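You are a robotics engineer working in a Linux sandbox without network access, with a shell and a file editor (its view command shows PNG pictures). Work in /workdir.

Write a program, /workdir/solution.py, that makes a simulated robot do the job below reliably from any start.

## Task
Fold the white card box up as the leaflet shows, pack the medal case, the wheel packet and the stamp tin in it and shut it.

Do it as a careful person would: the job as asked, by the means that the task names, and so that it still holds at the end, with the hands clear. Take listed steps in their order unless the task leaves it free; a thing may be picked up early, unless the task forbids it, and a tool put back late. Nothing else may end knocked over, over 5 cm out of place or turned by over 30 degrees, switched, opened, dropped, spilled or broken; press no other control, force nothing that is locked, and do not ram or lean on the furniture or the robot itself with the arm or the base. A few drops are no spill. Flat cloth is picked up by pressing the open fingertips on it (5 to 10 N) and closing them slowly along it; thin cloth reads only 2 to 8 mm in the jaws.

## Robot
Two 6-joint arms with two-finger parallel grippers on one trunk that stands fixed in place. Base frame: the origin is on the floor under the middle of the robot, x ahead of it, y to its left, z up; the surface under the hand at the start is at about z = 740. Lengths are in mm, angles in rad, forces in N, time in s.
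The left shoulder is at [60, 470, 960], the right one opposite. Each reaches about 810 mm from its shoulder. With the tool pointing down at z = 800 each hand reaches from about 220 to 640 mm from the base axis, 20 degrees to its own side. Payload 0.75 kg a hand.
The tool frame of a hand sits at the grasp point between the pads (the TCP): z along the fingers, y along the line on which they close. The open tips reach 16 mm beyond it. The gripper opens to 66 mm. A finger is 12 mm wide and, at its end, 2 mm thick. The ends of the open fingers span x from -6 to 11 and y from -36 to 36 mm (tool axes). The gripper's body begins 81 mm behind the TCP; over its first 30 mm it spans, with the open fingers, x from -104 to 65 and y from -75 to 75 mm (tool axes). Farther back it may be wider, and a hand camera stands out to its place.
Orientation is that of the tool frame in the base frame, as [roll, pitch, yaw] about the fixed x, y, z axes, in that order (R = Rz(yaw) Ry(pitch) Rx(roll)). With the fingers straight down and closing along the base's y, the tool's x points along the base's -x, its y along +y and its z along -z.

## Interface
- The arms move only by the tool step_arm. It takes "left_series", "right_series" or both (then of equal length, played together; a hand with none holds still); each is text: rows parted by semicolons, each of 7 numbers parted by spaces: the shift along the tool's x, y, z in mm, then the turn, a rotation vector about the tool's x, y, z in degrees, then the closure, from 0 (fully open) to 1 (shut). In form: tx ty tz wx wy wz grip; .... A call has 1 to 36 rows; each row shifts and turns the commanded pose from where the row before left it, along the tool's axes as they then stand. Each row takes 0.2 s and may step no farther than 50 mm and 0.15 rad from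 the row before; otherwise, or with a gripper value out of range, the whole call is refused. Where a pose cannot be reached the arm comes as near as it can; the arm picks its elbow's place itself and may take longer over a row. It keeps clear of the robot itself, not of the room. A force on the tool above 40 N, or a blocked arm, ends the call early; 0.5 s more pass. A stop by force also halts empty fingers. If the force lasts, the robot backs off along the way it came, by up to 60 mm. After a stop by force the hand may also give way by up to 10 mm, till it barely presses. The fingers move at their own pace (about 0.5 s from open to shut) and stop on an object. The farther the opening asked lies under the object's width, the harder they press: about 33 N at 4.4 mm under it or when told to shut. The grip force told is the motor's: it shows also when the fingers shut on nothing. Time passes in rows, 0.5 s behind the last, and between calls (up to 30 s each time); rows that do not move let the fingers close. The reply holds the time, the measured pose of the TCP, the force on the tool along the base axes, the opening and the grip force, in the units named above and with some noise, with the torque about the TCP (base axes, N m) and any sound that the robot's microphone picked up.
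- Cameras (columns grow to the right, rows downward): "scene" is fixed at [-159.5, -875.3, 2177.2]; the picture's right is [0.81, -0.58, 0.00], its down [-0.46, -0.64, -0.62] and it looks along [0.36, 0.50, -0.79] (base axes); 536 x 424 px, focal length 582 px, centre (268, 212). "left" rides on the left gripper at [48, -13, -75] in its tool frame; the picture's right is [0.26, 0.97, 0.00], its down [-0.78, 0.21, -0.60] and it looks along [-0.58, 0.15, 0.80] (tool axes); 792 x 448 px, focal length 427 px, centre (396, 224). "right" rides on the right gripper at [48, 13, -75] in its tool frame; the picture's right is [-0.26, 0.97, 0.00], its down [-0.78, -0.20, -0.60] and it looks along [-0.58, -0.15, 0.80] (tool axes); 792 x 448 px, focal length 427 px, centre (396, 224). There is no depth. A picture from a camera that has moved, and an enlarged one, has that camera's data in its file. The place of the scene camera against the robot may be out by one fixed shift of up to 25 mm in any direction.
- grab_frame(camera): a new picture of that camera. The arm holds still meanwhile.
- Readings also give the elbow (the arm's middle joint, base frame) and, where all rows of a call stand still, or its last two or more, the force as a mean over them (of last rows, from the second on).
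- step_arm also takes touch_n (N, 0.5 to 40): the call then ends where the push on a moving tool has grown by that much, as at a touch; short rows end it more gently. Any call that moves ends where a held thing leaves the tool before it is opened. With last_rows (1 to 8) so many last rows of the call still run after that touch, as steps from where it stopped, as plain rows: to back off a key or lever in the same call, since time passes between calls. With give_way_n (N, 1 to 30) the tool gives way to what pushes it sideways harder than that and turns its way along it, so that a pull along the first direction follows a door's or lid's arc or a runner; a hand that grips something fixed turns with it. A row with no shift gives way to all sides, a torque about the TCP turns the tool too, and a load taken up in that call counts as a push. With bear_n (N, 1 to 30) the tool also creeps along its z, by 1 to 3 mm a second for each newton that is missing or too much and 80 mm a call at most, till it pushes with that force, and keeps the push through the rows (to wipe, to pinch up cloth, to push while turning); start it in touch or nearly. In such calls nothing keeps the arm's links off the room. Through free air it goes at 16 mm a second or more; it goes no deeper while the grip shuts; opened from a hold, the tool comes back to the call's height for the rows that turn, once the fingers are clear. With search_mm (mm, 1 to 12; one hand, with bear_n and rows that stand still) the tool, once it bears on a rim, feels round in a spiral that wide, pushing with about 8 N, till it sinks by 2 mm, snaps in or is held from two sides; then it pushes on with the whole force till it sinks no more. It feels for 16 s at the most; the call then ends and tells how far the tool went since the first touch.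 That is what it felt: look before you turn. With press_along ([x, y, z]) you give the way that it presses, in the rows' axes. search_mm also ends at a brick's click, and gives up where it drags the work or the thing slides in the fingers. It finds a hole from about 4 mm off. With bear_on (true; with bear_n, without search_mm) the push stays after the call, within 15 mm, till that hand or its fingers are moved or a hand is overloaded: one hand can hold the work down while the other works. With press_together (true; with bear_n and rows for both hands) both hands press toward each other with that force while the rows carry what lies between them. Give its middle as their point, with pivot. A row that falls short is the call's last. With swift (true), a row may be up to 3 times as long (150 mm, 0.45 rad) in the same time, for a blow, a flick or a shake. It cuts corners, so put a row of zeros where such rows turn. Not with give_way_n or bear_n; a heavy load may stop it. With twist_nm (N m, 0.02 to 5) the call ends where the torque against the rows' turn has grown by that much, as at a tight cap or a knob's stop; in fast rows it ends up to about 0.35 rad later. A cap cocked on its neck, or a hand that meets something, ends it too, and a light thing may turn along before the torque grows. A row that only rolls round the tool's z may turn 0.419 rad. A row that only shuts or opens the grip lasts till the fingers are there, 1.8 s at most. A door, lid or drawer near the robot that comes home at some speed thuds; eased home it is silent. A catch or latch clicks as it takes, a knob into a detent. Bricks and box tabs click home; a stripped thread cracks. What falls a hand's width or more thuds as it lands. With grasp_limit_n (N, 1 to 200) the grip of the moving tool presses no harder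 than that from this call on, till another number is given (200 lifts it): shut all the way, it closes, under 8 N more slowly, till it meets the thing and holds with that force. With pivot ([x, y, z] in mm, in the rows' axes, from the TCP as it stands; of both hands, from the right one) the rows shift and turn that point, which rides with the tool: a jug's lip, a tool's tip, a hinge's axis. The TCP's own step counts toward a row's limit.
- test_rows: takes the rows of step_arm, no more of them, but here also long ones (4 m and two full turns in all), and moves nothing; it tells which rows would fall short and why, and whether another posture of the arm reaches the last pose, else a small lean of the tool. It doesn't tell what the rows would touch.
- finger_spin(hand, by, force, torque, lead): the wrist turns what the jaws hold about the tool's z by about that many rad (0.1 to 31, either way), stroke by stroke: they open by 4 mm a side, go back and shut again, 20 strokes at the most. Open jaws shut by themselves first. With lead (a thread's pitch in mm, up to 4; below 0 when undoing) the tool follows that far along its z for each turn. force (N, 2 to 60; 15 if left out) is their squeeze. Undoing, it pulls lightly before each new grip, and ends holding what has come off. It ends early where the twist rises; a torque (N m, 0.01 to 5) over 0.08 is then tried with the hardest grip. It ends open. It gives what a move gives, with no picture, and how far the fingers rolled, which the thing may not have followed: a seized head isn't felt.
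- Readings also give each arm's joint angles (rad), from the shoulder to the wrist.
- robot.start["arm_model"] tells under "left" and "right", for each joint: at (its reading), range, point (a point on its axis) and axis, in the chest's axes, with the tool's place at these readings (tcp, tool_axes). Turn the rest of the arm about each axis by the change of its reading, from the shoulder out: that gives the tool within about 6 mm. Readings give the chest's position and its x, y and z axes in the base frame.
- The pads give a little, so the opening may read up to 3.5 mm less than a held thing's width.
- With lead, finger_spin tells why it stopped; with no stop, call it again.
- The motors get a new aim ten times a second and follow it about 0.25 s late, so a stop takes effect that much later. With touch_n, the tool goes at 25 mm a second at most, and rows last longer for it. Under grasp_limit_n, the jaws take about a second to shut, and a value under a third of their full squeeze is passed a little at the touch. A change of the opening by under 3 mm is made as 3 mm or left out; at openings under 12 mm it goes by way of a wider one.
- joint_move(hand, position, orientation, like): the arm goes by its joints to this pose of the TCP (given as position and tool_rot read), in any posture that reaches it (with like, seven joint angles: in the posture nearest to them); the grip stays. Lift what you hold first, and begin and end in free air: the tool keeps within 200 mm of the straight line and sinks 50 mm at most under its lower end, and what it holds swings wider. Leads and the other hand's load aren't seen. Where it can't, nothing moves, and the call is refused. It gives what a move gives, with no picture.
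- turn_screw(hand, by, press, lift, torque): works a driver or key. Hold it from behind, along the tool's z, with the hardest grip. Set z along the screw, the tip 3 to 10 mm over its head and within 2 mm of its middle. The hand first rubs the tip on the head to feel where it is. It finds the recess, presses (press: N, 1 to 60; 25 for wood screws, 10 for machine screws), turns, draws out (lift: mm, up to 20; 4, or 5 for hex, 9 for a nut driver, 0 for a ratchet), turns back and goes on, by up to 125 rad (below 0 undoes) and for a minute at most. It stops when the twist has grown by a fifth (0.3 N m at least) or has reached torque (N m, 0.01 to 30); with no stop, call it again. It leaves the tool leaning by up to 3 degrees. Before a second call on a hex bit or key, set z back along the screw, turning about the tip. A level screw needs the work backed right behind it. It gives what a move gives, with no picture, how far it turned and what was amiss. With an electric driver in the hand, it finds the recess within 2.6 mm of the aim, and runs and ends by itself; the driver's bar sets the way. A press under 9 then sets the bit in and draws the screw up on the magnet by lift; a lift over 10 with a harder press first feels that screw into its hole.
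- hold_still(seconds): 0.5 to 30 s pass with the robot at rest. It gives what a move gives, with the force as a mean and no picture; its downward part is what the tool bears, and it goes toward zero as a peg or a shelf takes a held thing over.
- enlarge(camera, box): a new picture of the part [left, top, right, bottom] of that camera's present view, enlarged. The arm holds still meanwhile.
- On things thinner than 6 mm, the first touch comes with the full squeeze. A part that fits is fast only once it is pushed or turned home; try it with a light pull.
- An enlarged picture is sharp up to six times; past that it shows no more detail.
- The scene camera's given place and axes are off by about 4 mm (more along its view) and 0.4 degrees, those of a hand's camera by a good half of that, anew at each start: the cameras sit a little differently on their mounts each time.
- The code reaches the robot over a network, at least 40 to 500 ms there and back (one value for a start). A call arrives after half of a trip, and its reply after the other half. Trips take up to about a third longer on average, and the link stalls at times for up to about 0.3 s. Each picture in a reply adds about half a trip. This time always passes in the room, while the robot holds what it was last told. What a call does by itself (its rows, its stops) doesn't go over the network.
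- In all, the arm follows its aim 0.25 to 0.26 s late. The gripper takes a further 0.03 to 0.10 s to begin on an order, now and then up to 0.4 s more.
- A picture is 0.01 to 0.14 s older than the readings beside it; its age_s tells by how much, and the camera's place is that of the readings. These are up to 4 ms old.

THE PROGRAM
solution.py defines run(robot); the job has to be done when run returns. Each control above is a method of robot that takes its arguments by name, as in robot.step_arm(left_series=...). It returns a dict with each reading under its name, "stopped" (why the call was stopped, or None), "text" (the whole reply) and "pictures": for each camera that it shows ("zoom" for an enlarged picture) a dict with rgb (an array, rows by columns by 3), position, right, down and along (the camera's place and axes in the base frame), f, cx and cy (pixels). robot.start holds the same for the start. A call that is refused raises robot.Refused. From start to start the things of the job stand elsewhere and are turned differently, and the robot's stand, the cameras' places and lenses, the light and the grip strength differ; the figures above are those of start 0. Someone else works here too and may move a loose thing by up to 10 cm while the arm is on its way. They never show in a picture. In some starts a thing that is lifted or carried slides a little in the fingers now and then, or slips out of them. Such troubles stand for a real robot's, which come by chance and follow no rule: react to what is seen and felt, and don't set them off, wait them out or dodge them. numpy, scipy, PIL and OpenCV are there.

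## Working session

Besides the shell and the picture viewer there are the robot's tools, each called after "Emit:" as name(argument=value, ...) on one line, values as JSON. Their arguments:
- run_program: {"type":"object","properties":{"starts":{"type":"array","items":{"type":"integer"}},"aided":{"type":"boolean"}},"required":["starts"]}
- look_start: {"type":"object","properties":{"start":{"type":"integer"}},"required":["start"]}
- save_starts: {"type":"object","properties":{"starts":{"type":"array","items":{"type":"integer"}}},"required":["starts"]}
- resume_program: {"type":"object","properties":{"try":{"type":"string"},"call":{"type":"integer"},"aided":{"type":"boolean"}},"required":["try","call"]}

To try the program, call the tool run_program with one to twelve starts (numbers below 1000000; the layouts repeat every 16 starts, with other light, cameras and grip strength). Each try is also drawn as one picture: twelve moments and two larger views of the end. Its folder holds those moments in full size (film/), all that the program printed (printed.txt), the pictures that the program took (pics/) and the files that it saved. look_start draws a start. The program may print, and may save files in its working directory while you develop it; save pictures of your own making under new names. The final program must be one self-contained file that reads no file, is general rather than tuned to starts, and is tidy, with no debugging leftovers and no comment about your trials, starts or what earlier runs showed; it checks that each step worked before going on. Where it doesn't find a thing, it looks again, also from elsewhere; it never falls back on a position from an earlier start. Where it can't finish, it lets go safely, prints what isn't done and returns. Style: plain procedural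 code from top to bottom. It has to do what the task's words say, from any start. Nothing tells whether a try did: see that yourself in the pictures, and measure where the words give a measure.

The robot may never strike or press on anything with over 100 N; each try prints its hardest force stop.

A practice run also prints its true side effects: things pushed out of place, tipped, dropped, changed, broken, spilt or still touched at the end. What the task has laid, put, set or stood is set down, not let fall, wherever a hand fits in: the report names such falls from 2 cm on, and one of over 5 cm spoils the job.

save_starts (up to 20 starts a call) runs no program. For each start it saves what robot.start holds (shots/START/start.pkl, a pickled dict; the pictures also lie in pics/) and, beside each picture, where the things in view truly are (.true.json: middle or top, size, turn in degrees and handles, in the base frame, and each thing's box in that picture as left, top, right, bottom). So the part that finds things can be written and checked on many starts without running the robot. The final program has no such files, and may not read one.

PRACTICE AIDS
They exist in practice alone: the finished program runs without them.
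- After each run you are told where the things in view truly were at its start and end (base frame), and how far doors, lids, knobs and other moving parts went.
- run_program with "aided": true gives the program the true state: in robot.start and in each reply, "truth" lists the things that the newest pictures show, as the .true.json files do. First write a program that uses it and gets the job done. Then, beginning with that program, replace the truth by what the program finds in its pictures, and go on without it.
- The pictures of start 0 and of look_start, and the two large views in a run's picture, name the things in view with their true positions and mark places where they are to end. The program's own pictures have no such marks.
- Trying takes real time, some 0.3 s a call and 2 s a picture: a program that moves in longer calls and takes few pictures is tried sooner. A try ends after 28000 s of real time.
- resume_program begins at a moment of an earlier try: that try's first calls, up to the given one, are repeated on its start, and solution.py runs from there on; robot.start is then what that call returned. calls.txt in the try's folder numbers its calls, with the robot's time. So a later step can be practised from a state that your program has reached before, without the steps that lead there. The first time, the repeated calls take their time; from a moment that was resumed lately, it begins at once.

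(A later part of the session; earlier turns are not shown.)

```bash
cd /workdir; sed -n 1,250p src/h_skills.py
```

```text
# ---------------------------------------------------------------- holding, pinching and pushing card

# Points on the edges of the shut fingers, from the middle of their tips.
SHUT = np.array([[np.interp(d, (0, 18, 42, 60), x), side * np.interp(d, (0, 18, 42, 60), (2, 12, 22, 28)), -d]
                 for x in ((-2, -9, -20, -22), (9, 13, 20, 22)) for side in (-1, 1) for d in range(0, 61, 3)])


def sprung(degrees):
    """About where a crease comes to rest after it was held at this angle."""
    return 0.6 * degrees - 4


def rocked(degrees):
    """The folds with the lid flat on the table and the rest of the blank tipped up."""
    return {'tilt': degrees, 'back': 0.0, 'lid': degrees}


def hold_pose(hold, height=CARD, push=NO_PUSH):
    spot, T, opening = hold
    return at(vec(*spot, height) - lowest_corner(T), T, opening, push)


def plan_pair(hand, options, steps_of, spots, headings=range(0, 360, 30)):
    """The best of the options for a hand, and how the other holds the card down at one of the spots meanwhile."""
    cost, option, swept = choose(hand, options, steps_of)
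    if option is None or not spots:
        return cost, hand, option, None
    steps = steps_of(option)
    shapes = [(Q, t, np.where(standing(Q, t), 3.0, -99.0)) for k in (0, len(steps) // 2, -1) for Q, t, _ in steps[k][1]]
    holds = [(0.5 * k + 0.04 * tilt + 0.08 * (56 - opening),
              (spot, axes(lean(tilt, level(heading)), roll * level(heading + 90)), opening))
             for k, spot in enumerate(spots) for tilt in (10, 25, 40) for heading in headings for roll in (1, -1)
             for opening in (56.0, 30.0, 8.0)]
    extra, hold, _ = choose(other_hand(hand), holds,
                            lambda each: [(hold_pose(each), shapes), (hold_pose(each, 60), shapes[:1])], swept)
    return cost + extra, hand, option, hold


def press(hand, hold, force=16.0, clear=14.0):
    """Press the card to the table with both finger tips, which touch nothing above the height clear."""
    travel(hand, hold_pose(hold, 110))
    move(hand, hold_pose(hold, clear))
    trim(hand)
    state['holder'], state['hold'] = hand, hold_pose(hold, CARD, -force * UP)
    move(hand, hold_pose(hold), state['hold'], step=3)


def braced(push):
    """The holder's move that keeps its hold and adds a push along the table, given in the box frame."""
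    p, R, opening, down = state['hold']
    return {state['holder']: [(p, R, opening, down + box_frame(state['box'])[0] @ push)]}


def unpress():
    move(state['holder'], raised(state['hold'], 0), raised(state['hold'], 110))
    if state['folds']['tilt']:
        state['folds'].update(tilt=0.0, lid=22.0)
    state['holder'] = None


def stages(course, step):
    """Sets of fold angles that lead through a course of such, in steps of at most so many degrees."""
    result = [{**state['folds'], **course[0]}]
    for goal in course[1:]:
        start = result[-1]
        count = int(np.ceil(max(abs(goal[name] - start[name]) for name in goal) / step + 1e-3))
        result += [{**start, **{name: start[name] + (goal[name] - start[name]) * (k + 1) / count for name in goal}}
                   for k in range(count)]
    return result


def pinch_pose(grip, folds, push=NO_PUSH):
    """The pose that pinches a panel at a spot, along a heading in the flat blank, steep enough to clear the table."""
    name, spot, heading, roll = grip
    Q, t = panel_frames({**state['folds'], **folds})[name]
    tip, T = Q @ vec(*spot, 0) + t, axes(Q @ level(heading), roll * Q[:, 2])
    lack = np.radians(47 * (1 - tip[2] / 110)) + np.arcsin(np.clip(T[2, 2], -1, 1))
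    if lack > 0:
        T = rot(lack * unit(np.cross(UP, T[:, 2]))) @ T
    return at(tip - 2.5 * T[:, 0], T, 0.0, push)


def lined_up(grip, folds, opening, farther=0.0):
    """The open hand before the edge that it is to pinch."""
    return backed(pinch_pose(grip, folds), (80 if grip[0] == 'top' else 50) + farther, opening)


def plan_pinch(hand, name, choices, course, opening, spots=()):
    """Plan to pinch a panel by one of the choices (price, spot, heading) and lead it through a course of folds."""
    shaped = [(folds, [card_shape(folds, NAMES)]) for folds in stages(course, 45)]

    def steps(grip):
        return [(pose, shaped[0][1]) for pose in (lined_up(grip, course[0], opening),
                                                  backed(pinch_pose(grip, course[0]), 0, opening))] \
            + [(pinch_pose(grip, folds), shapes) for folds, shapes in shaped]

    options = [(price, (name, spot, heading, roll)) for price, spot, heading in choices for roll in (1, -1)]
    return plan_pair(hand, options, steps, spots)


def check_pinch(hand, name):
    if not 0.7 < jaws(hand) < 7:
        raise Trouble('the fingers do not hold the %s' % name.rstrip('+-'))


def pinch(hand, grip, opening):
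    pose = pinch_pose(grip, {})
    travel(hand, raised(lined_up(grip, {}, opening, 20), 25))
    move(hand, lined_up(grip, {}, opening))
    trim(hand)
    move(hand, backed(pose, 0, opening))
    move(hand, pose)
    check_pinch(hand, grip[0])


def lead(hand, grip, course, push_of=lambda folds: NO_PUSH):
    """Lead the pinched panel through a course of folds."""
    way = stages([{}, *course], 10)[1:]
    move(hand, *[pinch_pose(grip, folds, push_of(folds)) for folds in way], step=6)
    state['folds'] = way[-1]
    check_pinch(hand, grip[0])


def release(hand, opening=30.0):
    pose = pose_aimed(hand)
    move(hand, backed(pose, 0, opening), loose=True)
    move(hand, backed(pose, 75, opening), loose=True)


def poke(folds, name, spot, T):
    """Where the shut finger tips are when they touch a panel's outer face at spot.

    Gives the place of the tips, the way into the face, and how far from spot the fingers really touch."""
    Q, t = panel_frames({**state['folds'], **folds})[name]
    fingers = vec(*spot, 0) + SHUT @ T.T @ Q
    depth = np.where(within(PANELS[name][3], fingers), fingers[:, 2], -np.inf)
    place = np.maximum(Q @ vec(*spot, -CARD / 2 - depth.max()) + t, [-np.inf, -np.inf, 6 - np.min(SHUT @ T[2])])
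    return place, Q[:, 2], np.linalg.norm(fingers[depth.argmax(), :2] - spot)


def push_panel(name, top, targets, spots, force, seconds, giving=lambda angle: {}):
    """Push a panel on to the angle top with shut finger tips and keep it there, while the other hand holds the card.

    giving tells how other folds give way meanwhile."""
    start = state['folds'][name]
    course = [{**giving(angle), name: angle} for angle in (start - 14, (start + top) / 2, top)]
    shapes, options = [card_shape(folds, [name, *giving(top)]) for folds in course], []
    for target in targets:
        for tilt, heading, turn in np.ndindex(3, 12, 8):
            T = axes(lean(15 + 14 * tilt, level(30 * heading)), level(45 * turn))
            places, _, astray = zip(*[poke(folds, name, target, T) for folds in course])
            options.append((0.15 * (max(astray) + astray[-1]) + 0.5 * tilt, (target, T, places)))

    def steps(option):
        return [(at(place, option[1]), [shape]) for place, shape in zip(option[2], shapes)]

    def arc(angle, push=0.0):
        place, inward, _ = poke({**giving(angle), name: angle}, name, target, T)
        return at(place, T, 0.0, push * inward)

    hand, (target, T, _), hold = arrange(lambda: cheapest(plan_pair(each, options, steps, spots) for each in HANDS))
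    press(other_hand(hand), hold, 14)
    travel(hand, raised(arc(start - 14), 80))
    move(hand, raised(arc(start - 14), 20))
    trim(hand)
    move(hand, arc(start - 14), *[arc(start + (top - start) * k / 10, force * min(k / 4, 1)) for k in range(11)], step=4)
    wait(seconds)
    free = max(start - 14, sprung(top) - 22)
    back = [arc(angle) for angle in np.linspace(top, free, 8)]
    heights = np.maximum.accumulate([pose[0][2] for pose in back])
    move(hand, *[raised(pose, z - pose[0][2]) for pose, z in zip(back, heights)], raised(arc(free), 80), step=6)
    state['folds'][name] = max(start + 4, sprung(top) + 3)
    unpress()


# ---------------------------------------------------------------- moving the goods


def grasp_pose(place, grip, opening, height=0.0):
    """The pose that holds a good at place, or this much higher."""
    turn, tilt, bank = grip
    T = rot_z(place[3] + turn) @ rot_x(np.radians(bank)) @ axes(lean(tilt, X), Y)
    return place[:3] + (6 + 0.35 * abs(bank) + height) * UP - TIP * T[:, 2] - 3 * T[:, 0], T, opening, NO_PUSH


def plan_good(name, goal):
    """The hand, its grip and the good's yaw at the goal, for taking a good to the place goal."""
    place, size, shapes = state['goods'].pop(name), GOODS[name], [card_shape({})]
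    options = [(0.1 * abs(tilt) + 0.7 * abs(bank), ((turn, tilt, bank), goal + [0, 0, 0, flip - turn]))
               for turn in np.arange(symmetry(name)) * 2 * np.pi / symmetry(name)
               for tilt in range(-40, 41, 10) for bank in (0, 12, -12) for flip in (0, np.pi)]

    def steps(option):
        return [(grasp_pose(where, option[0], opening, height), shapes) for where, opening, height in
                ((place, 66, 0), (place, 66, 80), *((option[1], size[1] + 6, height) for height in (120, 60, 0)))]

    plan = cheapest(plan_pair(hand, options, steps, ()) for hand in HANDS)
    state['goods'][name] = place
    return plan


def draw_good(name, goal):
    """Draw a good to the point goal with the finger tips on its top."""
    place = state['goods'].pop(name)
    way = np.append(goal[:2] - place[:2], 0)
    options = [(0.1 * tilt, axes(lean(tilt, level(heading)), level(heading + turn)))
               for tilt, heading, turn in product(range(0, 51, 10), range(0, 360, 45), (90, 270))]

    def pose(T, part, height, push=0.0):
        tip = place[:3] + part * way + (GOODS[name][2] + height) * UP - lowest_corner(T)
        return tip - TIP * T[:, 2], T, 20.0, push * (0.4 * part * way / max(10, np.linalg.norm(way)) - UP)

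    def steps(T):
        return [(pose(T, part, height), [card_shape({})]) for part, height in ((0, 0), (1, 0), (1, 60))]

    _, hand, T, _ = cheapest(plan_pair(each, options, steps, ()) for each in HANDS)
    state['goods'][name] = place
    if T is None:
        raise Trouble('the %s is out of reach' % name)
    park(other_hand(hand))
    travel(hand, pose(T, 1, 60))
    move(hand, pose(T, 0, 12))
    trim(hand)
    move(hand, pose(T, 0, 0), pose(T, 0, 0, 5), pose(T, 1, 0, 5), pose(T, 1, 60), step=5)
    state['goods'][name] = vec(*goal[:2], *place[2:])
    seek_good(name)


def draw_out(name):
    """Draw a good away from the robot's trunk, if it lies too near that to be grasped."""
    if state['goods'][name][0] < 245:
        draw_good(name, vec(280, state['goods'][name][1]))


def grasp(hand, name, width):
    move(hand, backed(pose_aimed(hand), 0, 0.0), grasp_limit_n=12)
    wait(1)
    if abs(jaws(hand) + 1 - width) > 4:
        raise Trouble('the fingers do not hold the %s' % name)


def pick(name, goal):
    """Grasp a good in a way that allows setting it down at goal; gives the hand, its grip and the two places."""
    for _ in range(6):
        draw_out(name)
        place = state['goods'][name]
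        _, hand, option, _ = plan_good(name, goal)
        if option is None:
```

```bash
cd /workdir; cat src/d_shape.py; ls runs/105_start109 | head -40; ls runs/090_start109 | head -50
```

```text
# ---------------------------------------------------------------- seeing how the box is folded
# A shape is the box's x, y and yaw (degrees), the angles of FOLDS ('top' stands for top and inner together), and the
# shift along x and y by which the two hands' cameras disagree.

FOLDS = {'tilt': (0, 30), 'back': (-6, 92), 'lid': (0, 100), 'front': (0, 92), 'top': (0, 182), 'side+': (0, 90),
         'side-': (0, 90), 'wing+': (0, 100), 'wing-': (0, 100), 'flap': (-10, 100),
         **{name: (-6, 102) for name in NAMES if 'ear' in name}}
LOCKED = {'front': 90, 'top': 180, 'side+': 89.5, 'side-': 89.5, 'front ear+': 90, 'front ear-': 90}
SPRUNG_OPEN = {'back': 50.0, 'lid': 46.0, 'flap': 50.0}


def past_fingers(views):
    """The part of a hand camera's picture that its own open fingers leave free."""
    free = cv2.morphologyEx((sum(view['clear'] for view in views) > 1).astype('f4'), cv2.MORPH_OPEN, np.ones((15, 15)))
    return cv2.erode(free, np.ones((9, 9)))


def free_sight(view):
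    """The part of a hand camera's picture that neither the arms nor the goods take up."""
    camera, sight = view_camera(view), state['sight'][view['name']].copy()
    body = body_now(other_hand(view['name']))
    depths = (body[:, :3] - camera[0]) @ camera[1][:, 2]
    for (u, v), radius, depth in zip(project(camera, body[:, :3]), body[:, 3] + 4, depths):
        if depth > 80:
            cv2.circle(sight, (int(u), int(v)), int(camera[2] * radius / depth), 0, -1)
    goods = cv2.morphologyEx(sum(coloured(view, *each) for each in COLOURS.values()), cv2.MORPH_OPEN, np.ones((5, 5)))
    return sight * (cv2.dilate(cv2.morphologyEx(goods, cv2.MORPH_CLOSE, np.ones((21, 21))), np.ones((7, 7))) == 0)


def directed(size, typical, double_angle):
    """Three images from which the strength of lines in any one direction can be worked out."""
    strength = size ** 2 / (size ** 2 + typical ** 2)
    return np.dstack([0.7 * strength - 0.25, strength * np.cos(double_angle), strength * np.sin(double_angle)])


def steps_and_ridges(view):
    """Where a picture has steps in shade, and where it has the thin brown lines that cut card shows."""
    shade = np.log(view['rgb'][..., ::2] + 15)
    du, dv = (cv2.Sobel(shade, -1, 1 - k, k) / 8 for k in (0, 1))
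    slope = np.hypot(du, dv).max(2)
    step = np.maximum(0, slope - cv2.GaussianBlur(slope, (0, 0), 3))
    thin = cv2.morphologyEx(shade[..., 1], cv2.MORPH_BLACKHAT, cv2.getStructuringElement(cv2.MORPH_ELLIPSE, (9, 9)))
    uu, uv, vv = (-cv2.Sobel(cv2.GaussianBlur(thin, (0, 0), 1.3), -1, 2 - k, k) / 4 for k in (0, 1, 2))
    ridge = np.clip(uu + vv, 0, np.hypot(uu - vv, 2 * uv))
    return (directed(step, 0.02, np.arctan2((2 * du * dv).sum(2), (du * du - dv * dv).sum(2))),
            directed(ridge, 0.02, np.arctan2(2 * uv, uu - vv)))


def read_clues(view):
    """A view's camera, its lines, and at half size what speaks for card that is lit directly, or only by the table."""
    rgb, sight = view['rgb'], free_sight(view)
    ratio, seen = (rgb[..., 2] + 5) / (rgb[..., 0] + 5), view['clear'] * sight > 0
    wooden = seen & (coloured(view, 32, 12, 0.35) > 0)
    wood, shine = np.median(np.append(ratio[wooden], 0.45)), np.median(np.append(rgb[wooden, 0], 150))
    white = (ratio - wood) / max(np.percentile(np.append(ratio[seen], 0.9), 94) - wood, 0.25)
    lit, dim = (np.interp(white, (*marks, 0.5, 0.75), (-1, 0, 0, 1)) for marks in ((0.15, 0.4), (0.05, 0.2)))
    dim = np.maximum(dim, np.interp(rgb[..., 0] / shine, (0.7, 0.9), (0, -1)))
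    return (view_camera(view), [(each * sight[..., None]).astype('f4') for each in steps_and_ridges(view)],
            [(each * sight * (rgb.max(2) > 45))[::2, ::2].astype('f4') for each in (lit, dim)])


def unfold(shape):
    """The box's place and its folds for a shape."""
    folds = dict(zip(FOLDS, shape[3:]))
    folds['inner'] = 0.85 * max(0, folds['top'] - 70)
    folds['top'] -= folds['inner']
    return vec(*shape[:2], wrap(np.radians(shape[2]))), folds


def edge_match(camera, lines, Q, t, angles):
    """The length (pixels) of the panels' edges in sight that a picture bears out, less some for those it does not."""
    eyes = np.einsum('pi,pij->pj', camera[0] - t, Q)
    toward = eyes[EDGE_PANEL] - EDGE_PLACE
    toward /= np.linalg.norm(toward, axis=1)[:, None]
    face, facing = np.sign(toward[:, 2]), EDGE_CUT * np.clip(2 * (toward * EDGE_NORMAL).sum(1) - 0.2, 0, 1)
    step = np.where(EDGE_CUT, 1 - 0.7 * facing, (face < 0) * np.clip(angles[EDGE_CREASE] / 60, 0, 1))
    weight = np.r_[step * np.minimum(1, 6 * np.abs(toward[:, 2])), 1.5 * facing]
    used = np.flatnonzero(weight > 0.05)
    k, ridge, weight = used % len(face), used >= len(face), weight[used]
    frames, local = Q[EDGE_PANEL[k]], EDGE_PLACE[k] + np.outer(face[k] * ~ridge, CARD / 2 * UP)
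    points = np.einsum('nij,nj->ni', frames, local) + t[EDGE_PANEL[k]]
    ends = (points[None] - t[:, None]) @ Q
    p, n = np.nonzero(ends[..., 2] * np.sign(eyes[:, 2:]) < -1)
    crossing = ends[p, n] + (eyes[p] - ends[p, n]) * (ends[p, n, 2] / (ends[p, n, 2] - eyes[p, 2]))[:, None]
    weight[n[PANEL_MAP[tuple(np.clip(crossing[:, :2] + 330, 0, 659).astype(int).T)] == p]] = 0
    uv = project(camera, points)
    u, v = (project(camera, points + frames[..., 0] * EDGE_NORMAL[k, 1:2] - frames[..., 1] * EDGE_NORMAL[k, :1]) - uv).T
    strength, a, b = np.where(ridge, *(sample(each, uv[None])[0].T for each in lines[::-1]))
    length = np.hypot(u, v) + 1e-9
    return 2 * weight @ ((strength + (a * (v * v - u * u) - 2 * b * u * v) / length ** 2) * np.minimum(length, 1.2))


def shape_match(shape, clues):
    """How well pictures bear a shape out, by its edges and by the area that it covers."""
    box, folds = unfold(shape)
    R, origin = box_frame(box)
    Q, t = (np.array(each) for each in zip(*panel_frames(folds).values()))
    Q, t, total = R @ Q, t @ R.T + origin, 0.0
    corners = [panel[3] @ Q[k, :, :2].T + t[k] for k, panel in enumerate(PANELS.values())]
    for side, ((place, *optics), lines, card) in zip((1, -1), clues):
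        camera = (place + side * vec(*shape[-2:], 0), *optics)
        lit, dim = np.zeros((2, *card[0].shape), 'u1')
        for each, normal in zip(corners, Q[:, :, 2]):
            fill(lit if normal[2] * np.sign((camera[0] - each[0]) @ normal) > 0.4 else dim, project(camera, each) / 2)
        total += 0.15 * (card[0][lit > dim].sum() + card[1][dim > 0].sum())
        total += edge_match(camera, lines, Q, t, vec(0, *map(folds.get, NAMES[1:])))
    return total - 20 * max(0, TABLE - 2 - min(each[:, 2].min() for each in corners))


def shape_limits(count):
    """The expected shape, and the least and the most that it may turn out to be from so many views."""
    folds = {**state['folds'], 'top': state['folds']['top'] + state['folds']['inner']}
    known = {**(LOCKED if state['locked'] else {}), **({} if folds['tilt'] else {'tilt': 0})}
    place, (moved, shifted) = vec(*state['box'][:2], np.degrees(state['box'][2])), ((0.5, 9), (np.inf, 3))[count - 1]
    low, high = np.array([(value - moved, value + moved) for value in place]
                         + [(known.get(name, a), known.get(name, b)) for name, (a, b) in FOLDS.items()]
                         + [(-shifted, shifted)] * 2).T
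    return np.clip([*place, *(folds[name] * (folds[name] > 9 or name == 'lid') for name in FOLDS), 0, 0], low, high), low, high


def fit_box(views):
    """Set the box's place and folds to what these views show, staying with what was expected where they show nothing."""
    expected, low, high = shape_limits(len(views))
    sharp = [read_clues(view) for view in views]
    clues = [(camera, [1.5 * cv2.GaussianBlur(each, (0, 0), 1.5) for each in lines], card) for camera, lines, card in sharp]
    way = dict(zip(['x', 'y', 'yaw', *FOLDS, 'dx', 'dy'], np.eye(len(expected))))
    placing = np.array([way['x'], way['y'], 0.4 * way['yaw'], way['dx'], way['dy']])
    folding = np.array([0.4 * way['tilt'], 0.4 * (way['tilt'] + way['lid']), 0.4 * way['back'], 0.4 * way['lid'],
                        way['back'] - 1.3 * way['lid'], way['back'] - way['lid'], 0.4 * way['lid'] - 1.6 * way['flap'],
                        way['front'] - 2 * way['top'], *list(way.values())[6:-2]])
    both = np.vstack([placing, folding[~folding[:, low == high].any(1)]])
    firmness = 15 * (1 + 3 * way['back'] - way['x'] - way['y'] - way['yaw'])

    def score(shape):
        inside = np.clip(shape, low, high)
        return shape_match(inside, clues) - firmness @ np.log1p(np.abs(shape - expected) / 4) - 9 * np.abs(shape - inside).sum()

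    def scan(shape, name, step):
        k = way[name].argmax()
        return [shape + (angle - shape[k]) * way[name] for angle in (shape[k], expected[k], *np.arange(low[k], high[k], step))]

    def refold(shape):
        for name in FOLDS:
            shape = max(scan(shape, name, 4), key=score)
        return climb(score, shape, both, (4, 2))

    def settle(shape):
        for first, second in (('back', 'lid'), ('front', 'top')):
            near = sorted([b for a in scan(shape, first, 11)[2:] for b in scan(a, second, 15)[2:]], key=score)[-3:]
            pair = np.array([way[first], way[second], way[first] - 1.5 * way[second]])
            shape = max([shape] + [climb(score, each, pair, (5, 2.5)) for each in near], key=score)
        return refold(shape)

    def moved(step, turns):
        grid = [expected + vec(step * x, step * y, turn) @ placing[:3] for x in range(-6, 7) for y in range(-7, 8)
                for turn in turns]
        return climb(score, max(grid, key=score), placing, (12, 6, 3, 1.5))

    best = settle(max(refold(expected), refold(moved(5, [0])), key=score))
    if np.abs(best - expected)[:2].max() > 7 or np.abs(best - expected).max() > 18:
        best = max(best, settle(moved(22, range(-75, 76, 25))), key=score)
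        for hop in (10 * way['y'], -10 * way['y'], 7 * way['x'], -7 * way['x']):
            best = max(best, settle(best + hop), key=score)
    # An upright lid fills the pictures, and can look much the same with the base in several places under it.
    if 75 < best @ (way['back'] + way['lid']) < 160:
        upright = best + sum((angle - best @ way[name]) * way[name] for name, angle in SPRUNG_OPEN.items())
        lengthwise = box_frame(state['box'])[0][:2, 1] @ placing[:2]
        best = max([best] + [settle(upright + hop * lengthwise) for hop in range(-20, 21, 10)], key=score)
    clues = sharp
    state['box'], state['folds'] = unfold(np.clip(climb(score, best, both, (1, 0.5)), low, high))
brief.txt
calls.txt
f_1813.jpg
f_1979.jpg
f_2066.jpg
f_2142.jpg
f_2351.jpg
f_2446.jpg
fallen_1852.pkl
fallen_2027.pkl
fallen_2102.pkl
fallen_2178.pkl
fallen_2392.pkl
film
film.png
log.txt
look_1813.pkl
look_1930.pkl
look_1979.pkl
look_2066.pkl
look_2142.pkl
look_2294.pkl
look_2320.pkl
look_2351.pkl
look_2446.pkl
pics
printed.txt
solution.py
state_22.pkl
state_23.pkl
brief.txt
calls.txt
film
film.png
log.txt
look_0219.pkl
look_0249.pkl
look_0267.pkl
look_0344.pkl
look_0362.pkl
look_0434.pkl
look_0500.pkl
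look_0577.pkl
look_0668.pkl
look_0701.pkl
look_0784.pkl
look_0820.pkl
look_0899.pkl
look_0953.pkl
look_1014.pkl
look_1044.pkl
look_1063.pkl
look_1172.pkl
look_1251.pkl
look_1323.pkl
look_1351.pkl
look_1419.pkl
look_1489.pkl
look_1558.pkl
look_1640.pkl
look_1667.pkl
look_1750.pkl
look_1819.pkl
look_1871.pkl
look_1926.pkl
look_2010.pkl
pics
printed.txt
solution.py
state_1.pkl
state_10.pkl
state_11.pkl
state_12.pkl
state_13.pkl
state_14.pkl
state_15.pkl
state_16.pkl
state_17.pkl
state_18.pkl
state_19.pkl
```

```bash
cd /workdir; cat src/f_motion.py; head -5 runs/105_start109/log.txt; cat tool/dbg.py
```

```text
# ---------------------------------------------------------------- moving

# How far each joint comes to rest from its command, after moving up and after moving down.
LAG_RISING = np.radians([-0.08, 0.40, 0.03, -0.30, -0.17, -0.10])
LAG_FALLING = np.radians([0.08, 0.70, 0.75, 0.13, 0.18, 0.15])
LAG_PER_LOAD = np.radians([0, 0.21, 0, 0, 0, 0])      # more after moving down, for each N m at the shoulder
STIFFNESS = vec(72, 265, 240, 70, 70, 20) * 1000      # of the joints, in N mm a radian


def joints_now(hand):
    q = read_joints(hand)
    return q + joint_error(q, state['errors'][hand])


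def pose_now(hand):
    return (*forward(hand, joints_now(hand)), state['opening'][hand], NO_PUSH)


def pose_aimed(hand):
    return (*forward(hand, state['aim'][hand]), state['opening'][hand], NO_PUSH)


def body_now(hand):
    return balls(hand, state['aim'][hand], state['opening'][hand])


def jaws(hand):
    return state['reply'][hand + '_opening']


def tips(pose):
    return pose[0] + TIP * pose[1][:, 2]


def miss(hand):
    """From where the finger tips are to be to where they are, in the box's axes."""
    return (tips(pose_now(hand)) - tips(pose_aimed(hand))) @ box_frame(state['box'])[0]


def tip_rates(hand, q):
    """How the finger tips move with each joint."""
    places = np.array([tips(forward(hand, q + d)) for d in np.vstack([np.zeros(6), 1e-4 * np.eye(6)])])
    return (places[1:] - places[0]) / 1e-4


def compliance(hand, q):
    """How far (mm) the finger tips give for each newton."""
    rates = tip_rates(hand, q)
    return rates.T @ (rates / STIFFNESS[:, None])


def wait(seconds):
    state['reply'] = state['robot'].hold_still(seconds=seconds)


def take_over(hand):
    """Carry on from where the hand is, its command being its reading."""
    state['command'][hand] = read_pose(hand)
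    state['aim'][hand] = joints_now(hand)
    state['lag'][hand] = np.zeros(6)
    state['trim'][hand] = np.zeros(6)
    state['push'][hand] = NO_PUSH


def anchor():
    """Make the hands' commands known, by ordering them to where they are in free air."""
    for hand in HANDS:
        take_over(hand)
        reply = state['reply']
        state['reply'] = state['robot'].joint_move(hand=hand, position=list(reply[hand + '_position']),
                                                   orientation=list(reply[hand + '_tool_rot']),
                                                   like=list(reply[hand + '_joint angles']))
    state['adrift'] = False


def rows_for(hand, path):
    """The rows for a path, allowing for the joints' errors, lag and give, and the hand's state after them."""
    (p, R), aim, lag, rows = state['command'][hand], state['aim'][hand], state['lag'][hand], []
    for q, opening, push in path:
        if np.any(q != aim):
            lag = np.clip(lag - 4 * (q - aim), LAG_RISING, LAG_FALLING + LAG_PER_LOAD * weight_loads(q)[0])
        off = joint_error(q, state['errors'][hand]) + lag + state['trim'][hand]
        p1, R1 = forward(hand, q - off + tip_rates(hand, q) @ push / STIFFNESS)
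        rows.append([*R.T @ (p1 - p), *np.degrees(rot_vector(R.T @ R1)), np.clip(1 - opening / 66, 0, 1)])
        p, R, aim = p1, R1, q
    text = '; '.join(' '.join('%.3f' % value for value in row) for row in rows)
    return text, dict(command=(p, R), aim=aim, lag=lag, opening=path[-1][1], push=path[-1][2])


def play(paths, loose=False, **options):
    """Run paths of (true joint angles, opening, push), one entry a row.

    With loose it does not matter if what was between the fingers comes free."""
    while any(paths.values()):
        count = min(36, max(len(path) for path in paths.values()))
        series = {hand: rows_for(hand, (path + path[-1:] * count)[:count]) for hand, path in paths.items() if path}
        reply = state['robot'].step_arm(**{hand + '_series': text for hand, (text, _) in series.items()}, **options)
        state['reply'], stopped = reply, reply['stopped']
        state['clicked'] |= 'click' in reply['text']
        for hand, (_, after) in series.items():
            for key, value in after.items():
                state[key][hand] = value
        if stopped and loose and 'left the tool' in stopped:
            count = int((re.findall(r'row (\d+)', stopped) or [count])[0])
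            for hand in series:
                q = paths[hand][:max(1, count - 1)][-1][0]
                state['command'][hand] = forward(hand, q - joint_error(q, state['errors'][hand]))
            paths, state['adrift'] = {hand: paths[hand][count:] or [row_now(hand)] for hand in series}, True
            continue
        if stopped:
            for hand in HANDS:
                take_over(hand)
        shortfalls = [float(mm) for mm in re.findall(r'short by ([\d.]+) mm', reply['text'])]
        state['adrift'] |= bool(stopped or shortfalls)
        if stopped or max(shortfalls, default=0) > 4:
            raise Trouble(stopped or 'an arm fell short of its aim')
        paths = {hand: path[count:] for hand, path in paths.items()}


def row_now(hand):
    return state['aim'][hand], state['opening'][hand], state['push'][hand]


def straight_path(hand, row, pose, step):
    """Rows from a row to a pose along a straight line, step mm each."""
    (q, opening0, push0), (p1, R1, opening1, push1) = row, pose
    p0, R0 = forward(hand, q)
    turn, path = rot_vector(R0.T @ R1), []
    count = int(np.ceil(max(np.linalg.norm(p1 - p0) / step, np.linalg.norm(turn) / min(0.1, step / 70),
                            np.linalg.norm(push1 - push0) / 4, 0.5)))
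    for s in np.arange(1, count + 1) / count:
        before, q = q, inverse(hand, p0 + s * (p1 - p0), R0 @ rot(s * turn), like=q)
        if q is None or np.abs(q - before).max() > 0.6:
            raise Trouble('the %s hand cannot reach %s' % (hand, np.round(p1)))
        path.append((q, opening0 + s * (opening1 - opening0), push0 + s * (push1 - push0)))
    return path


def move_both(poses, step=8.0, **options):
    """Move hands in step with each other, each along straight lines through its own list of poses."""
    paths = {hand: [row_now(hand)] for hand in poses}
    for k in range(max(len(each) for each in poses.values())):
        legs = {hand: straight_path(hand, paths[hand][-1], each[min(k, len(each) - 1)], step)
                for hand, each in poses.items()}
        count = max(len(leg) for leg in legs.values())
        for hand, leg in legs.items():
            paths[hand] += [leg[((i + 1) * len(leg) - 1) // count] for i in range(count)]
    play({hand: path[1:] for hand, path in paths.items()}, **options)


def move(hand, *poses, step=8.0, **options):
    move_both({hand: poses}, step, **options)


def follow(hand, poses, limit, extra=NO_PUSH):
    """Move through poses, pushing by up to limit harder where the tips lag; gives that extra push."""
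    for p, R, opening, push in poses:
        move(hand, (p, R, opening, push + extra), step=3, loose=True)
        lag = tips(pose_aimed(hand)) - tips(pose_now(hand))
        extra = extra + 0.5 * np.linalg.solve(compliance(hand, state['aim'][hand]), lag)
        extra = extra * limit / max(limit, np.linalg.norm(extra))
    return extra


def trim(*hands):
    """Allow from now on for how far these hands, which touch nothing, have come to rest from their aim."""
    for hand in hands:
        state['trim'][hand] = np.clip(state['trim'][hand] + joints_now(hand) - state['aim'][hand], -0.02, 0.02)


def swing(hand, corners):
    """Joint angles, one set a row, that lead through these postures with all joints moving together."""
    joints = []
    for a, b in zip(corners, corners[1:]):
        poses = [forward(hand, q) for q in np.linspace(a, b, 9)]
        pace = max(max(np.linalg.norm(v[0] - u[0]) / 30, np.linalg.norm(v[1] - u[1]) / 0.145)
                   for u, v in zip(poses, poses[1:]))
        joints += list(np.linspace(a, b, int(np.ceil(8 * pace)) + 1)[1:])
    return joints or corners[-1:]


def travel(hand, pose):
    """Take the hand to a pose by a way that is clear of everything."""
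    start, goal = state['aim'][hand], inverse(hand, *pose[:2])
    if goal is None:
        raise Trouble('the %s hand cannot reach %s' % (hand, np.round(pose[0])))
    shapes, other, rng = [card_shape({}, (), 14)], body_now(other_hand(hand)), np.random.default_rng(0)
    upward, best = vec(0, -1, 0.6, 0, 0.3, 0), (np.inf, None)
    for size in np.linspace(0, 1, 40):
        detour = size * rng.normal(0, [0.3, 0, 0.3, 0, 0.3, 0])
        corners = [np.clip(q + np.sqrt(size) * rng.uniform(0, 0.8) * upward + detour, *LIMITS.T) for q in (start, goal)]
        joints = swing(hand, [start, *corners, goal])
        lack = sum(tightness(balls(hand, q, pose[2]), shapes, other, 14) + 99 * max(0, 0.25 - q[4]) for q in joints)
        if lack + 0.1 * len(joints) < best[0]:
            best = lack + 0.1 * len(joints), joints
        if lack < 2:
            break
    play({hand: [(q, pose[2], NO_PUSH) for q in [start, *best[1]]]}, loose=True)


def park(*hands):
    for hand in hands:
        travel(hand, (vec(330, 450 * SIDE[hand], 1010), axes(-UP, Y), 66.0, NO_PUSH))


def let_go():
    """Ease off, open the fingers and draw the hands back, whatever they were doing."""
    for hand in sorted(HANDS, key=lambda hand: hand == state['holder']):
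        pose = backed(pose_now(hand), 0, min(66.0, jaws(hand) + 22))
        if tips(pose)[2] < TABLE + 220:
            for each in (pose, raised(backed(pose, 30), 5), raised(backed(pose, 60), 25)):
                try:
                    move(hand, each, step=5, loose=True, grasp_limit_n=200)
                except (Trouble, state['robot'].Refused):
                    pass
    state['holder'] = None
    state['folds']['tilt'] = 0.0


def begin(robot):
    state.update(robot=robot, reply=robot.start, command={}, aim={}, lag={}, trim={}, push={}, holder=None,
                 clicked=False, locked=False,
                 opening={hand: 66.0 for hand in HANDS}, box=np.zeros(3), goods={}, leaflet=[],
                 folds={name: 0.0 for name in NAMES[1:] + ['tilt']},
                 errors={'scene': np.zeros(6), 'left': np.zeros(15), 'right': np.zeros(15)})
    anchor()
#22 pack the medal case t=1752 
    1757 l[-137 407 254] e[-1 -2 2] 65.7 | fl=51 t=80 w-=93 f=90 fe+=90 i=99 l=15 fe-=90 s+=89 s-=89 w+=89 b=33
    1761 r[276 -371 105] e[1 -1 -2] 66.0 | be-=95
    1763 r[276 -371 41] e[0 -2 1] 66.0 |
    1764 l[-137 407 254] e[-1 -2 2] 65.7 |


import pickle, base64, time, zlib, sys
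np.set_printoptions(precision=1, suppress=True, linewidth=200)
SHORT={'left side':'side-','right side':'side+','left front ear':'front ear-','right front ear':'front ear+','left back ear':'back ear-','right back ear':'back ear+','front wall':'front','wall top':'top','inner wall':'inner','back wall':'back','lid':'lid','left lid wing':'wing-','right lid wing':'wing+','lid flap':'flap'}
AB={n:''.join(w[0] for w in n.rstrip('+-').split())+n[len(n.rstrip('+-')):] for n in NAMES+['tilt']}; AB.update(flap='fl',tilt='T')
DBG=dict(truth={},n=0,depth=0,skip=0,looks=0,t0=time.time(),shown={},stop=99,cheat=False,verbose=())
import builtins
def log(*a):
    with open('log.txt','a') as f: builtins.print(re.sub(r'(?<=\S) +',' ',' '.join(map(str,a))).replace('[ ','['),file=f)
def print(*a,end='\n'):
    log(*a)
    with open('brief.txt','a') as f: builtins.print(*a,end=end,file=f)
    if DBG.get('echo'): builtins.print(*a,end=end)
class Proxy:
    def __init__(s,r): s.r=r; s.start=r.start; s.Refused=r.Refused
    def __getattr__(s,k):
        def f(**o):
            r=getattr(s.r,k)(**o)
            if k not in('grab_frame','enlarge'): DBG['truth']={}
            else: DBG['raw']=next(iter(r['pictures'].values()))['rgb']
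            for t in r.get('truth',[]): DBG['truth'][SHORT.get(t['name'][15:],t['name'])]=t
            for l in r.get('text','').split('\n'):
                if any(w in l for w in('short by','body','heard')): print('   !t=%.0f'%r['clock'],l[:110])
            if r.get('stopped'): print('   !stop t=%.0f'%r['clock'],r['stopped'][:110])
            return r
        return f
def true_state():
    T=DBG['truth']; f={n:t['now'] for n,t in T.items() if 'now' in t}
    pts=[(n,vec(*t['centre'])) for n,t in T.items() if n in('white card box','front','top','inner','back','lid','flap')]
    if 'white card box' not in T: return None,f
    DBG['last']=T
    b=T['white card box']; yaw=np.radians(b['yaw']); c=vec(*b['centre'])
    f['tilt']=np.degrees(np.arcsin(np.clip((c[2]-741.4)/129.7,0,1))) if c[2]>745 else 0.0
    P=np.array([p for _,p in pts]); L=(P-c)@rot_z(yaw)
    if np.ptp(L[:,1])>150: k=np.polyfit(L[:,1],L[:,0],1); yaw-=k[0]; c=c+k[1]*rot_z(yaw)@X
    B=rot_z(yaw)@rot_x(-np.radians(f['tilt']))
    for sg,k in SIGNS.items():
        for e,m in(('front ear',-1),('back ear',1)):
            if 'side'+sg not in f and e+sg in T: a=m*k*vec(*T[e+sg]['axis'])@B; f['side'+sg]=np.degrees(np.arctan2(a[2],k*a[0]))
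    if 'back' not in f and 'lid' in T and not f['tilt']: a=(vec(*T['lid']['pivot'])-c)@B; f['back']=np.degrees(np.arctan2(a[2],a[1]-81.7))
    c=c-rot_z(yaw)@Y*129.7*(1-np.cos(np.radians(f['tilt'])))
    return vec(c[0],c[1],yaw),f
def to_mine(b):
    t0,m0=state['frame']; d=wrap(m0[2]-t0[2])
    return np.append(m0[:2]+(rot_z(d)@np.append((b-t0)[:2],0))[:2],wrap(b[2]+d))
def ff(*names): T=DBG['truth']; return '/'.join('%.0f'%T[n]['now'] if n in T else '?' for n in names)
def err(h): return np.round((tips(pose_now(h))-tips(pose_aimed(h)))@box_frame(state['box'])[0]).astype(int)
_take_view=take_view
def take_view(*a):
    v=_take_view(*a); v['raw']=DBG.get('raw'); return v
def slim(v): return {**{k:x for k,x in v.items() if k in('name','lens','place','axes','joints')},'png':cv2.imencode('.png',v['raw'])[1]}
_fit_box=globals().get('fit_box')
def fit_box(views):
    prior=(state['box'].copy(),dict(state['folds'])); b,f=true_state(); b=None if b is None else to_mine(b); DBG['looks']+=1
    if views[0]['raw'] is not None and views[0]['raw'].shape[0]>50:
        pickle.dump(dict(views=[slim(v) for v in views],prior=prior,box=b,folds=f,**{k:state.get(k) for k in('errors','goods','leaflet','holder','aim','opening','way','locked')}),open('look_%04d.pkl'%state['reply']['clock'],'wb'))
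    s=''
    if DBG['cheat']:
        state['folds'].update(f)
        if b is not None: state['box']=b
        s=' unseen '+' '.join(AB[n] for n in NAMES[1:] if n not in f) if 0<len(f)<15 else ''
    else:
        t=time.time(); _fit_box(views)
        bad=['%s:%.0f'%(AB[n],f[n]) for n in f if abs(f[n]-state['folds'][n])>4 and n not in('top','inner')]
        if 'top' in f and 'inner' in f and abs(f['top']+f['inner']-state['folds']['top']-state['folds']['inner'])>6: bad.append('t+i:%.0f'%(f['top']+f['inner']))
        if b is not None and (np.abs((b-state['box'])[:2]).max()>2.5 or abs(wrap(b[2]-state['box'][2]))>.015): bad.append('box %s'%np.round((state['box']-b)*[1,1,57]))
        s=' TRUE '+' '.join(bad) if bad else ''
    now={**{AB[n]:v for n,v in state['folds'].items()},'x':state['box'][0],'y':state['box'][1],'yaw':np.degrees(state['box'][2])}
    ch={k:v for k,v in now.items() if abs(v-DBG['shown'].get(k,0))>2.5}; DBG['shown'].update(ch)
    print('  >',' '.join('%s=%.0f'%kv for kv in ch.items())+s)
def save(tag):
    d={k:v for k,v in state.items() if k not in('robot','reply','views')}; d['clock']=state['reply']['clock']; d['n']=DBG['n']
    pickle.dump(d,open('state_%s.pkl'%tag,'wb'))
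class Halt(BaseException): pass
def stepwise(fn):
    def g(*a,**k):
        if DBG['depth']==0:
            DBG['n']+=1
            if DBG['n']<DBG['skip']: return
            save(DBG['n'])
            if DBG['n']>=DBG['stop']: raise Halt
            if fn.__name__!='insist' or not a[2](): print('#%d %s t=%.0f '%(DBG['n'],a[0] if isinstance(a[0],str) else fn.__name__,state['reply']['clock']),end='')
        DBG['depth']+=1
        try: return fn(*a,**k)
        finally: DBG['depth']-=1
    return g
insist,clear_way,shift_box=stepwise(insist),stepwise(clear_way),stepwise(shift_box)
_arrange=arrange
def arrange(plan):
    costs=[]
    def p():
        r=plan(); costs.append(r[0])
        if sys._getframe(1).f_code.co_name=='arrange': real.append(r[0])
        return r
    real=[]
    t=time.time()
    try: r=_arrange(p)
    finally: print(' [c%.0f%s]'%(real[-1],' from %.0f, %d plans %.0fs'%(costs[0],len(costs),time.time()-t) if len(costs)>1 else ''),end='')
    return r
_play=play
def play(paths,**o):
    try: _play(paths,**o)
    finally:
        if 'frame' in state:
            b,f=true_state(); old=DBG.setdefault('logged',{}); R,o_=box_frame(state['box'])
            if b is not None: d=to_mine(b)-state['box']; d[2]=wrap(d[2]); d=np.append((np.append(d[:2],0)@R)[:2],57*d[2]); f.update(dx=d[0],dy=d[1],dyaw=d[2])
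            ch={k:v for k,v in f.items() if abs(v-old.get(k,0))>1.5}; old.update(ch)
            log('    %.0f'%state['reply']['clock'],*['%s%s e%s %.1f'%(h[0],np.round((tips(pose_aimed(h))-o_)@R).astype(int),err(h),jaws(h))+(lambda F:' F%.0f'%F if F>22 else '')(np.linalg.norm(state['reply'][h+'_ft_force'])) for h in paths],'|',*['%s=%.0f'%(AB.get(k,k),v) for k,v in ch.items()])
_seek_good=seek_good
def seek_good(name,*a,**k):
    _seek_good(name,*a,**k); t=DBG['truth'].get(name)
    if t and 'frame' in state:
        m=to_mine(vec(*t['centre'][:2],np.radians(t['yaw']))); g=state['goods'][name]; d=np.append(g[:2]-m[:2],57*wrap((g[3]-m[2])*symmetry(name))/symmetry(name))
        if np.abs(d).max()>3: print('  (%s off %s)'%(name,np.round(d)),end='')
_find_table=find_table
def find_table(views):
    if views[0].get('raw') is not None: pickle.dump(dict(views=[slim(v) for v in views],**{k:state[k] for k in('errors','box','goods','leaflet')}),open('survey.pkl','wb'))
    return _find_table(views)
_calibrate=calibrate
def calibrate(*a):
    v=_calibrate(*a); print('calibrated with %d views'%len(v))
    if 'truth' in state['robot'].start:
        state['robot'].grab_frame(camera='scene'); state['frame']=(true_state()[0],state['box'].copy())
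    return v
_begin,_survey,_run=begin,survey,run
def begin(robot):
    if 'STATE' not in globals(): return _begin(robot)
    state.update(pickle.loads(zlib.decompress(base64.b64decode(STATE)))); state.setdefault('locked',state['n']>13); state['robot']=robot; state['reply']=robot.start; DBG['skip']=DBG.get('jump',state['n'])
    if 'left_position' not in robot.start: wait(.5)
    DBG['shown']={AB[n]:v for n,v in state['folds'].items()}
def survey():
    if 'STATE' not in globals(): _survey()
def run(robot):
    try: _run(Proxy(robot))
    except Halt: print('halt')
    except Exception:
        import traceback; print(''.join(traceback.format_exc().splitlines(True)[-7:]))
    print('end t=%.0f real %.0f'%(state['reply']['clock'],time.time()-DBG['t0']))
```

```bash
cd /workdir; grep -n "GOODS *=" -A2 src/*.py; python3 - <<'E'
import glob,re,collections
res=collections.defaultdict(list)
for f in sorted(glob.glob('runs/*/log.txt')):
    n=int(f.split('/')[1][:3])
    if n<80: continue
    cur=None; vals=[]
    for l in open(f):
        m=re.search(r'#\d+ (pack the|put the) (\w+)',l)
        if l.startswith('#') or m:
            cur=m.group(2) if m else None
        m=re.match(r'\s+(\d+) [lr]\[.*?\] e\[.*?\] ([\d.]+)',l)
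        if m and cur:
            v=float(m.group(2))
            if 10<v<64: res[cur].append(round(v*2)/2)
for k,v in res.items(): print(k,sorted(collections.Counter(v).items()))
E
sed -n '/^#23/,$p' runs/105_start109/log.txt | grep -v " 6[56]\.[0-9] |" | head -60
```

```text
src/a_base.py:19:GOODS = {'medal case': np.array([54.0, 54, 20]), 'wheel packet': np.array([95.0, 40, 20]),
src/a_base.py-20-         'stamp tin': np.array([75.0, 46, 18])}
src/a_base.py-21-
wheel [(22.5, 3), (23.0, 2), (23.5, 1), (24.5, 1), (27.0, 1), (29.0, 1), (30.5, 1), (33.0, 1), (33.5, 4), (34.0, 9), (34.5, 1), (38.5, 2), (39.0, 131), (39.5, 36), (42.0, 6), (44.5, 3), (45.5, 3), (46.0, 52), (46.5, 7)]
stamp [(29.0, 3), (45.0, 36), (45.5, 128), (47.0, 6), (51.5, 2), (52.0, 5), (52.5, 49)]
medal [(53.5, 154), (54.0, 24), (54.5, 6), (55.5, 6), (59.0, 1), (59.5, 36), (60.0, 8), (60.5, 18)]
#23 pack the wheel packet t=1931 
    1952 l[-176 315 5] e[-2 1 -2] 39.3 |
    1955 l[-176 315 21] e[-3 2 -1] 39.3 |
    1962 l[-79 140 175] e[-2 1 -4] 39.3 |
Trying to pack the wheel packet: DROPPED.
  > b=7 w+=86 fl=47 be+=95 TRUE fl:51
 fallen [318. 129. 766.] slopes [0. 80. 10.]
    2038 l[-59 83 133] e[-2 -1 -5] 34.0 |
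    2041 l[-59 83 63] e[-2 1 -5] 34.0 |
    2043 l[-77 92 29] e[2 0 1] 34.0 |
    2049 l[-77 92 29] e[1 -1 1] 24.4 | be-=95 dx=-3 dy=2
Trying to pack the wheel packet: the fingers do not hold the wheel packet.
    2052 l[-77 91 30] e[1 -1 0] 46.2 |
    2054 l[-63 85 60] e[0 0 0] 46.2 |
    2057 l[-49 78 106] e[0 -1 -1] 46.2 |
  > b=1 l=20 TRUE fl:51 l:8 b:10 box [3. -0. 1.]
    2102 r[-17 -37 156] e[0 1 1] 65.3 F23 |
 fallen [317. 130. 765.] slopes [1. 83. 7.]
    2114 l[-59 86 133] e[-2 0 0] 34.0 |
    2117 l[-59 86 63] e[0 -1 0] 34.0 |
    2120 l[-78 92 28] e[3 1 2] 34.0 |
    2125 l[-78 92 28] e[1 0 2] 23.4 | be-=92 dy=2
Trying to pack the wheel packet: the fingers do not hold the wheel packet.
    2128 l[-77 92 30] e[1 0 1] 45.5 | dx=-5
    2130 l[-62 87 61] e[0 0 0] 45.5 |
    2132 l[-48 83 107] e[1 0 4] 45.5 |
  > x=378 TRUE fl:51 l:8 b:9
 fallen [317. 132. 766.] slopes [-0. -86. 4.]
    2190 l[-57 87 134] e[-3 -1 1] 34.0 |
    2192 l[-57 87 64] e[-1 -1 -1] 34.0 |
    2195 l[-77 91 29] e[0 3 -4] 34.0 |
    2201 l[-77 91 29] e[0 3 -4] 22.8 | be-=90 dx=-4 dy=3 dyaw=-2
    2206 l[-77 91 95] e[0 2 -2] 22.4 | T=19 dx=-10 dy=-2
    2215 l[-159 391 71] e[0 -2 -1] 33.0 | be-=62 b=2 s-=92 T=8 dx=-66 dy=315 dyaw=8
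    2218 l[-159 391 25] e[1 3 7] 38.9 | be-=56 T=0 dx=-60 dy=312
    2223 l[-159 391 25] e[2 3 5] 39.6 |
    2226 l[-103 384 74] e[1 2 1] 33.7 | T=10 dx=-14 dy=301 dyaw=3
    2227 l[-103 384 104] e[4 -1 1] 29.0 | T=17 dyaw=1
  (wheel packet off [7. 7. 13.])
  (wheel packet off [18. -6. 0.])
    2276 l[-77 421 6] e[0 -1 -1] 22.8 | be-=75 l=6 dx=-33 dy=319 dyaw=-4
Trying to pack the wheel packet: the fingers do not hold the wheel packet.
    2279 l[-77 420 5] e[0 -1 0] 44.6 | be-=77
    2281 l[-77 420 40] e[0 -1 -2] 44.6 |
    2284 l[-77 420 90] e[0 1 -2] 44.6 |
  > w-=15 x=711 y=-91 yaw=-2 TRUE be-:77 w-:93 l:6 box [299. -435. 15.]
  > b=83 l=0 w+=10 w-=0 fl=-7 be-=1 x=714 y=-129 yaw=2 TRUE b:0 be-:77 w+:88 l:6 box [302. -473. 18.]
  > l=5 fl=0 y=-141 TRUE be-:77 b:0 box [301. -485. 17.]
 fallen [372. 456. 764.] slopes [-1. 87. -2.]
    2397 l[-332 598 137] e[1 -2 -2] 33.7 |
    2400 l[-332 598 67] e[0 -1 -1] 33.7 |
    2402 l[-332 600 27] e[-1 0 0] 33.7 |
    2408 l[-332 600 27] e[-1 0 -2] 22.4 | be-=74 dy=490
    2411 l[-332 600 53] e[-2 0 -1] 22.4 | s-=89 T=6
    2417 l[-284 601 52] e[-1 0 0] 34.6 | be-=64 b=2 s-=92 l=9 T=3 dx=-270 dy=483 dyaw=-28
    2419 l[-284 601 26] e[1 0 6] 38.3 | T=0 dy=480
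    2424 l[-284 601 26] e[2 0 5] 38.3 |
    2427 l[-286 552 82] e[-2 0 0] 30.7 | be-=68 T=12 dx=-265 dy=440 dyaw=-25
    2428 l[-286 552 112] e[-4 -1 -1] 27.1 | T=19 dx=-269 dy=443 dyaw=-26
  (wheel packet off [10. 2. -0.])
```

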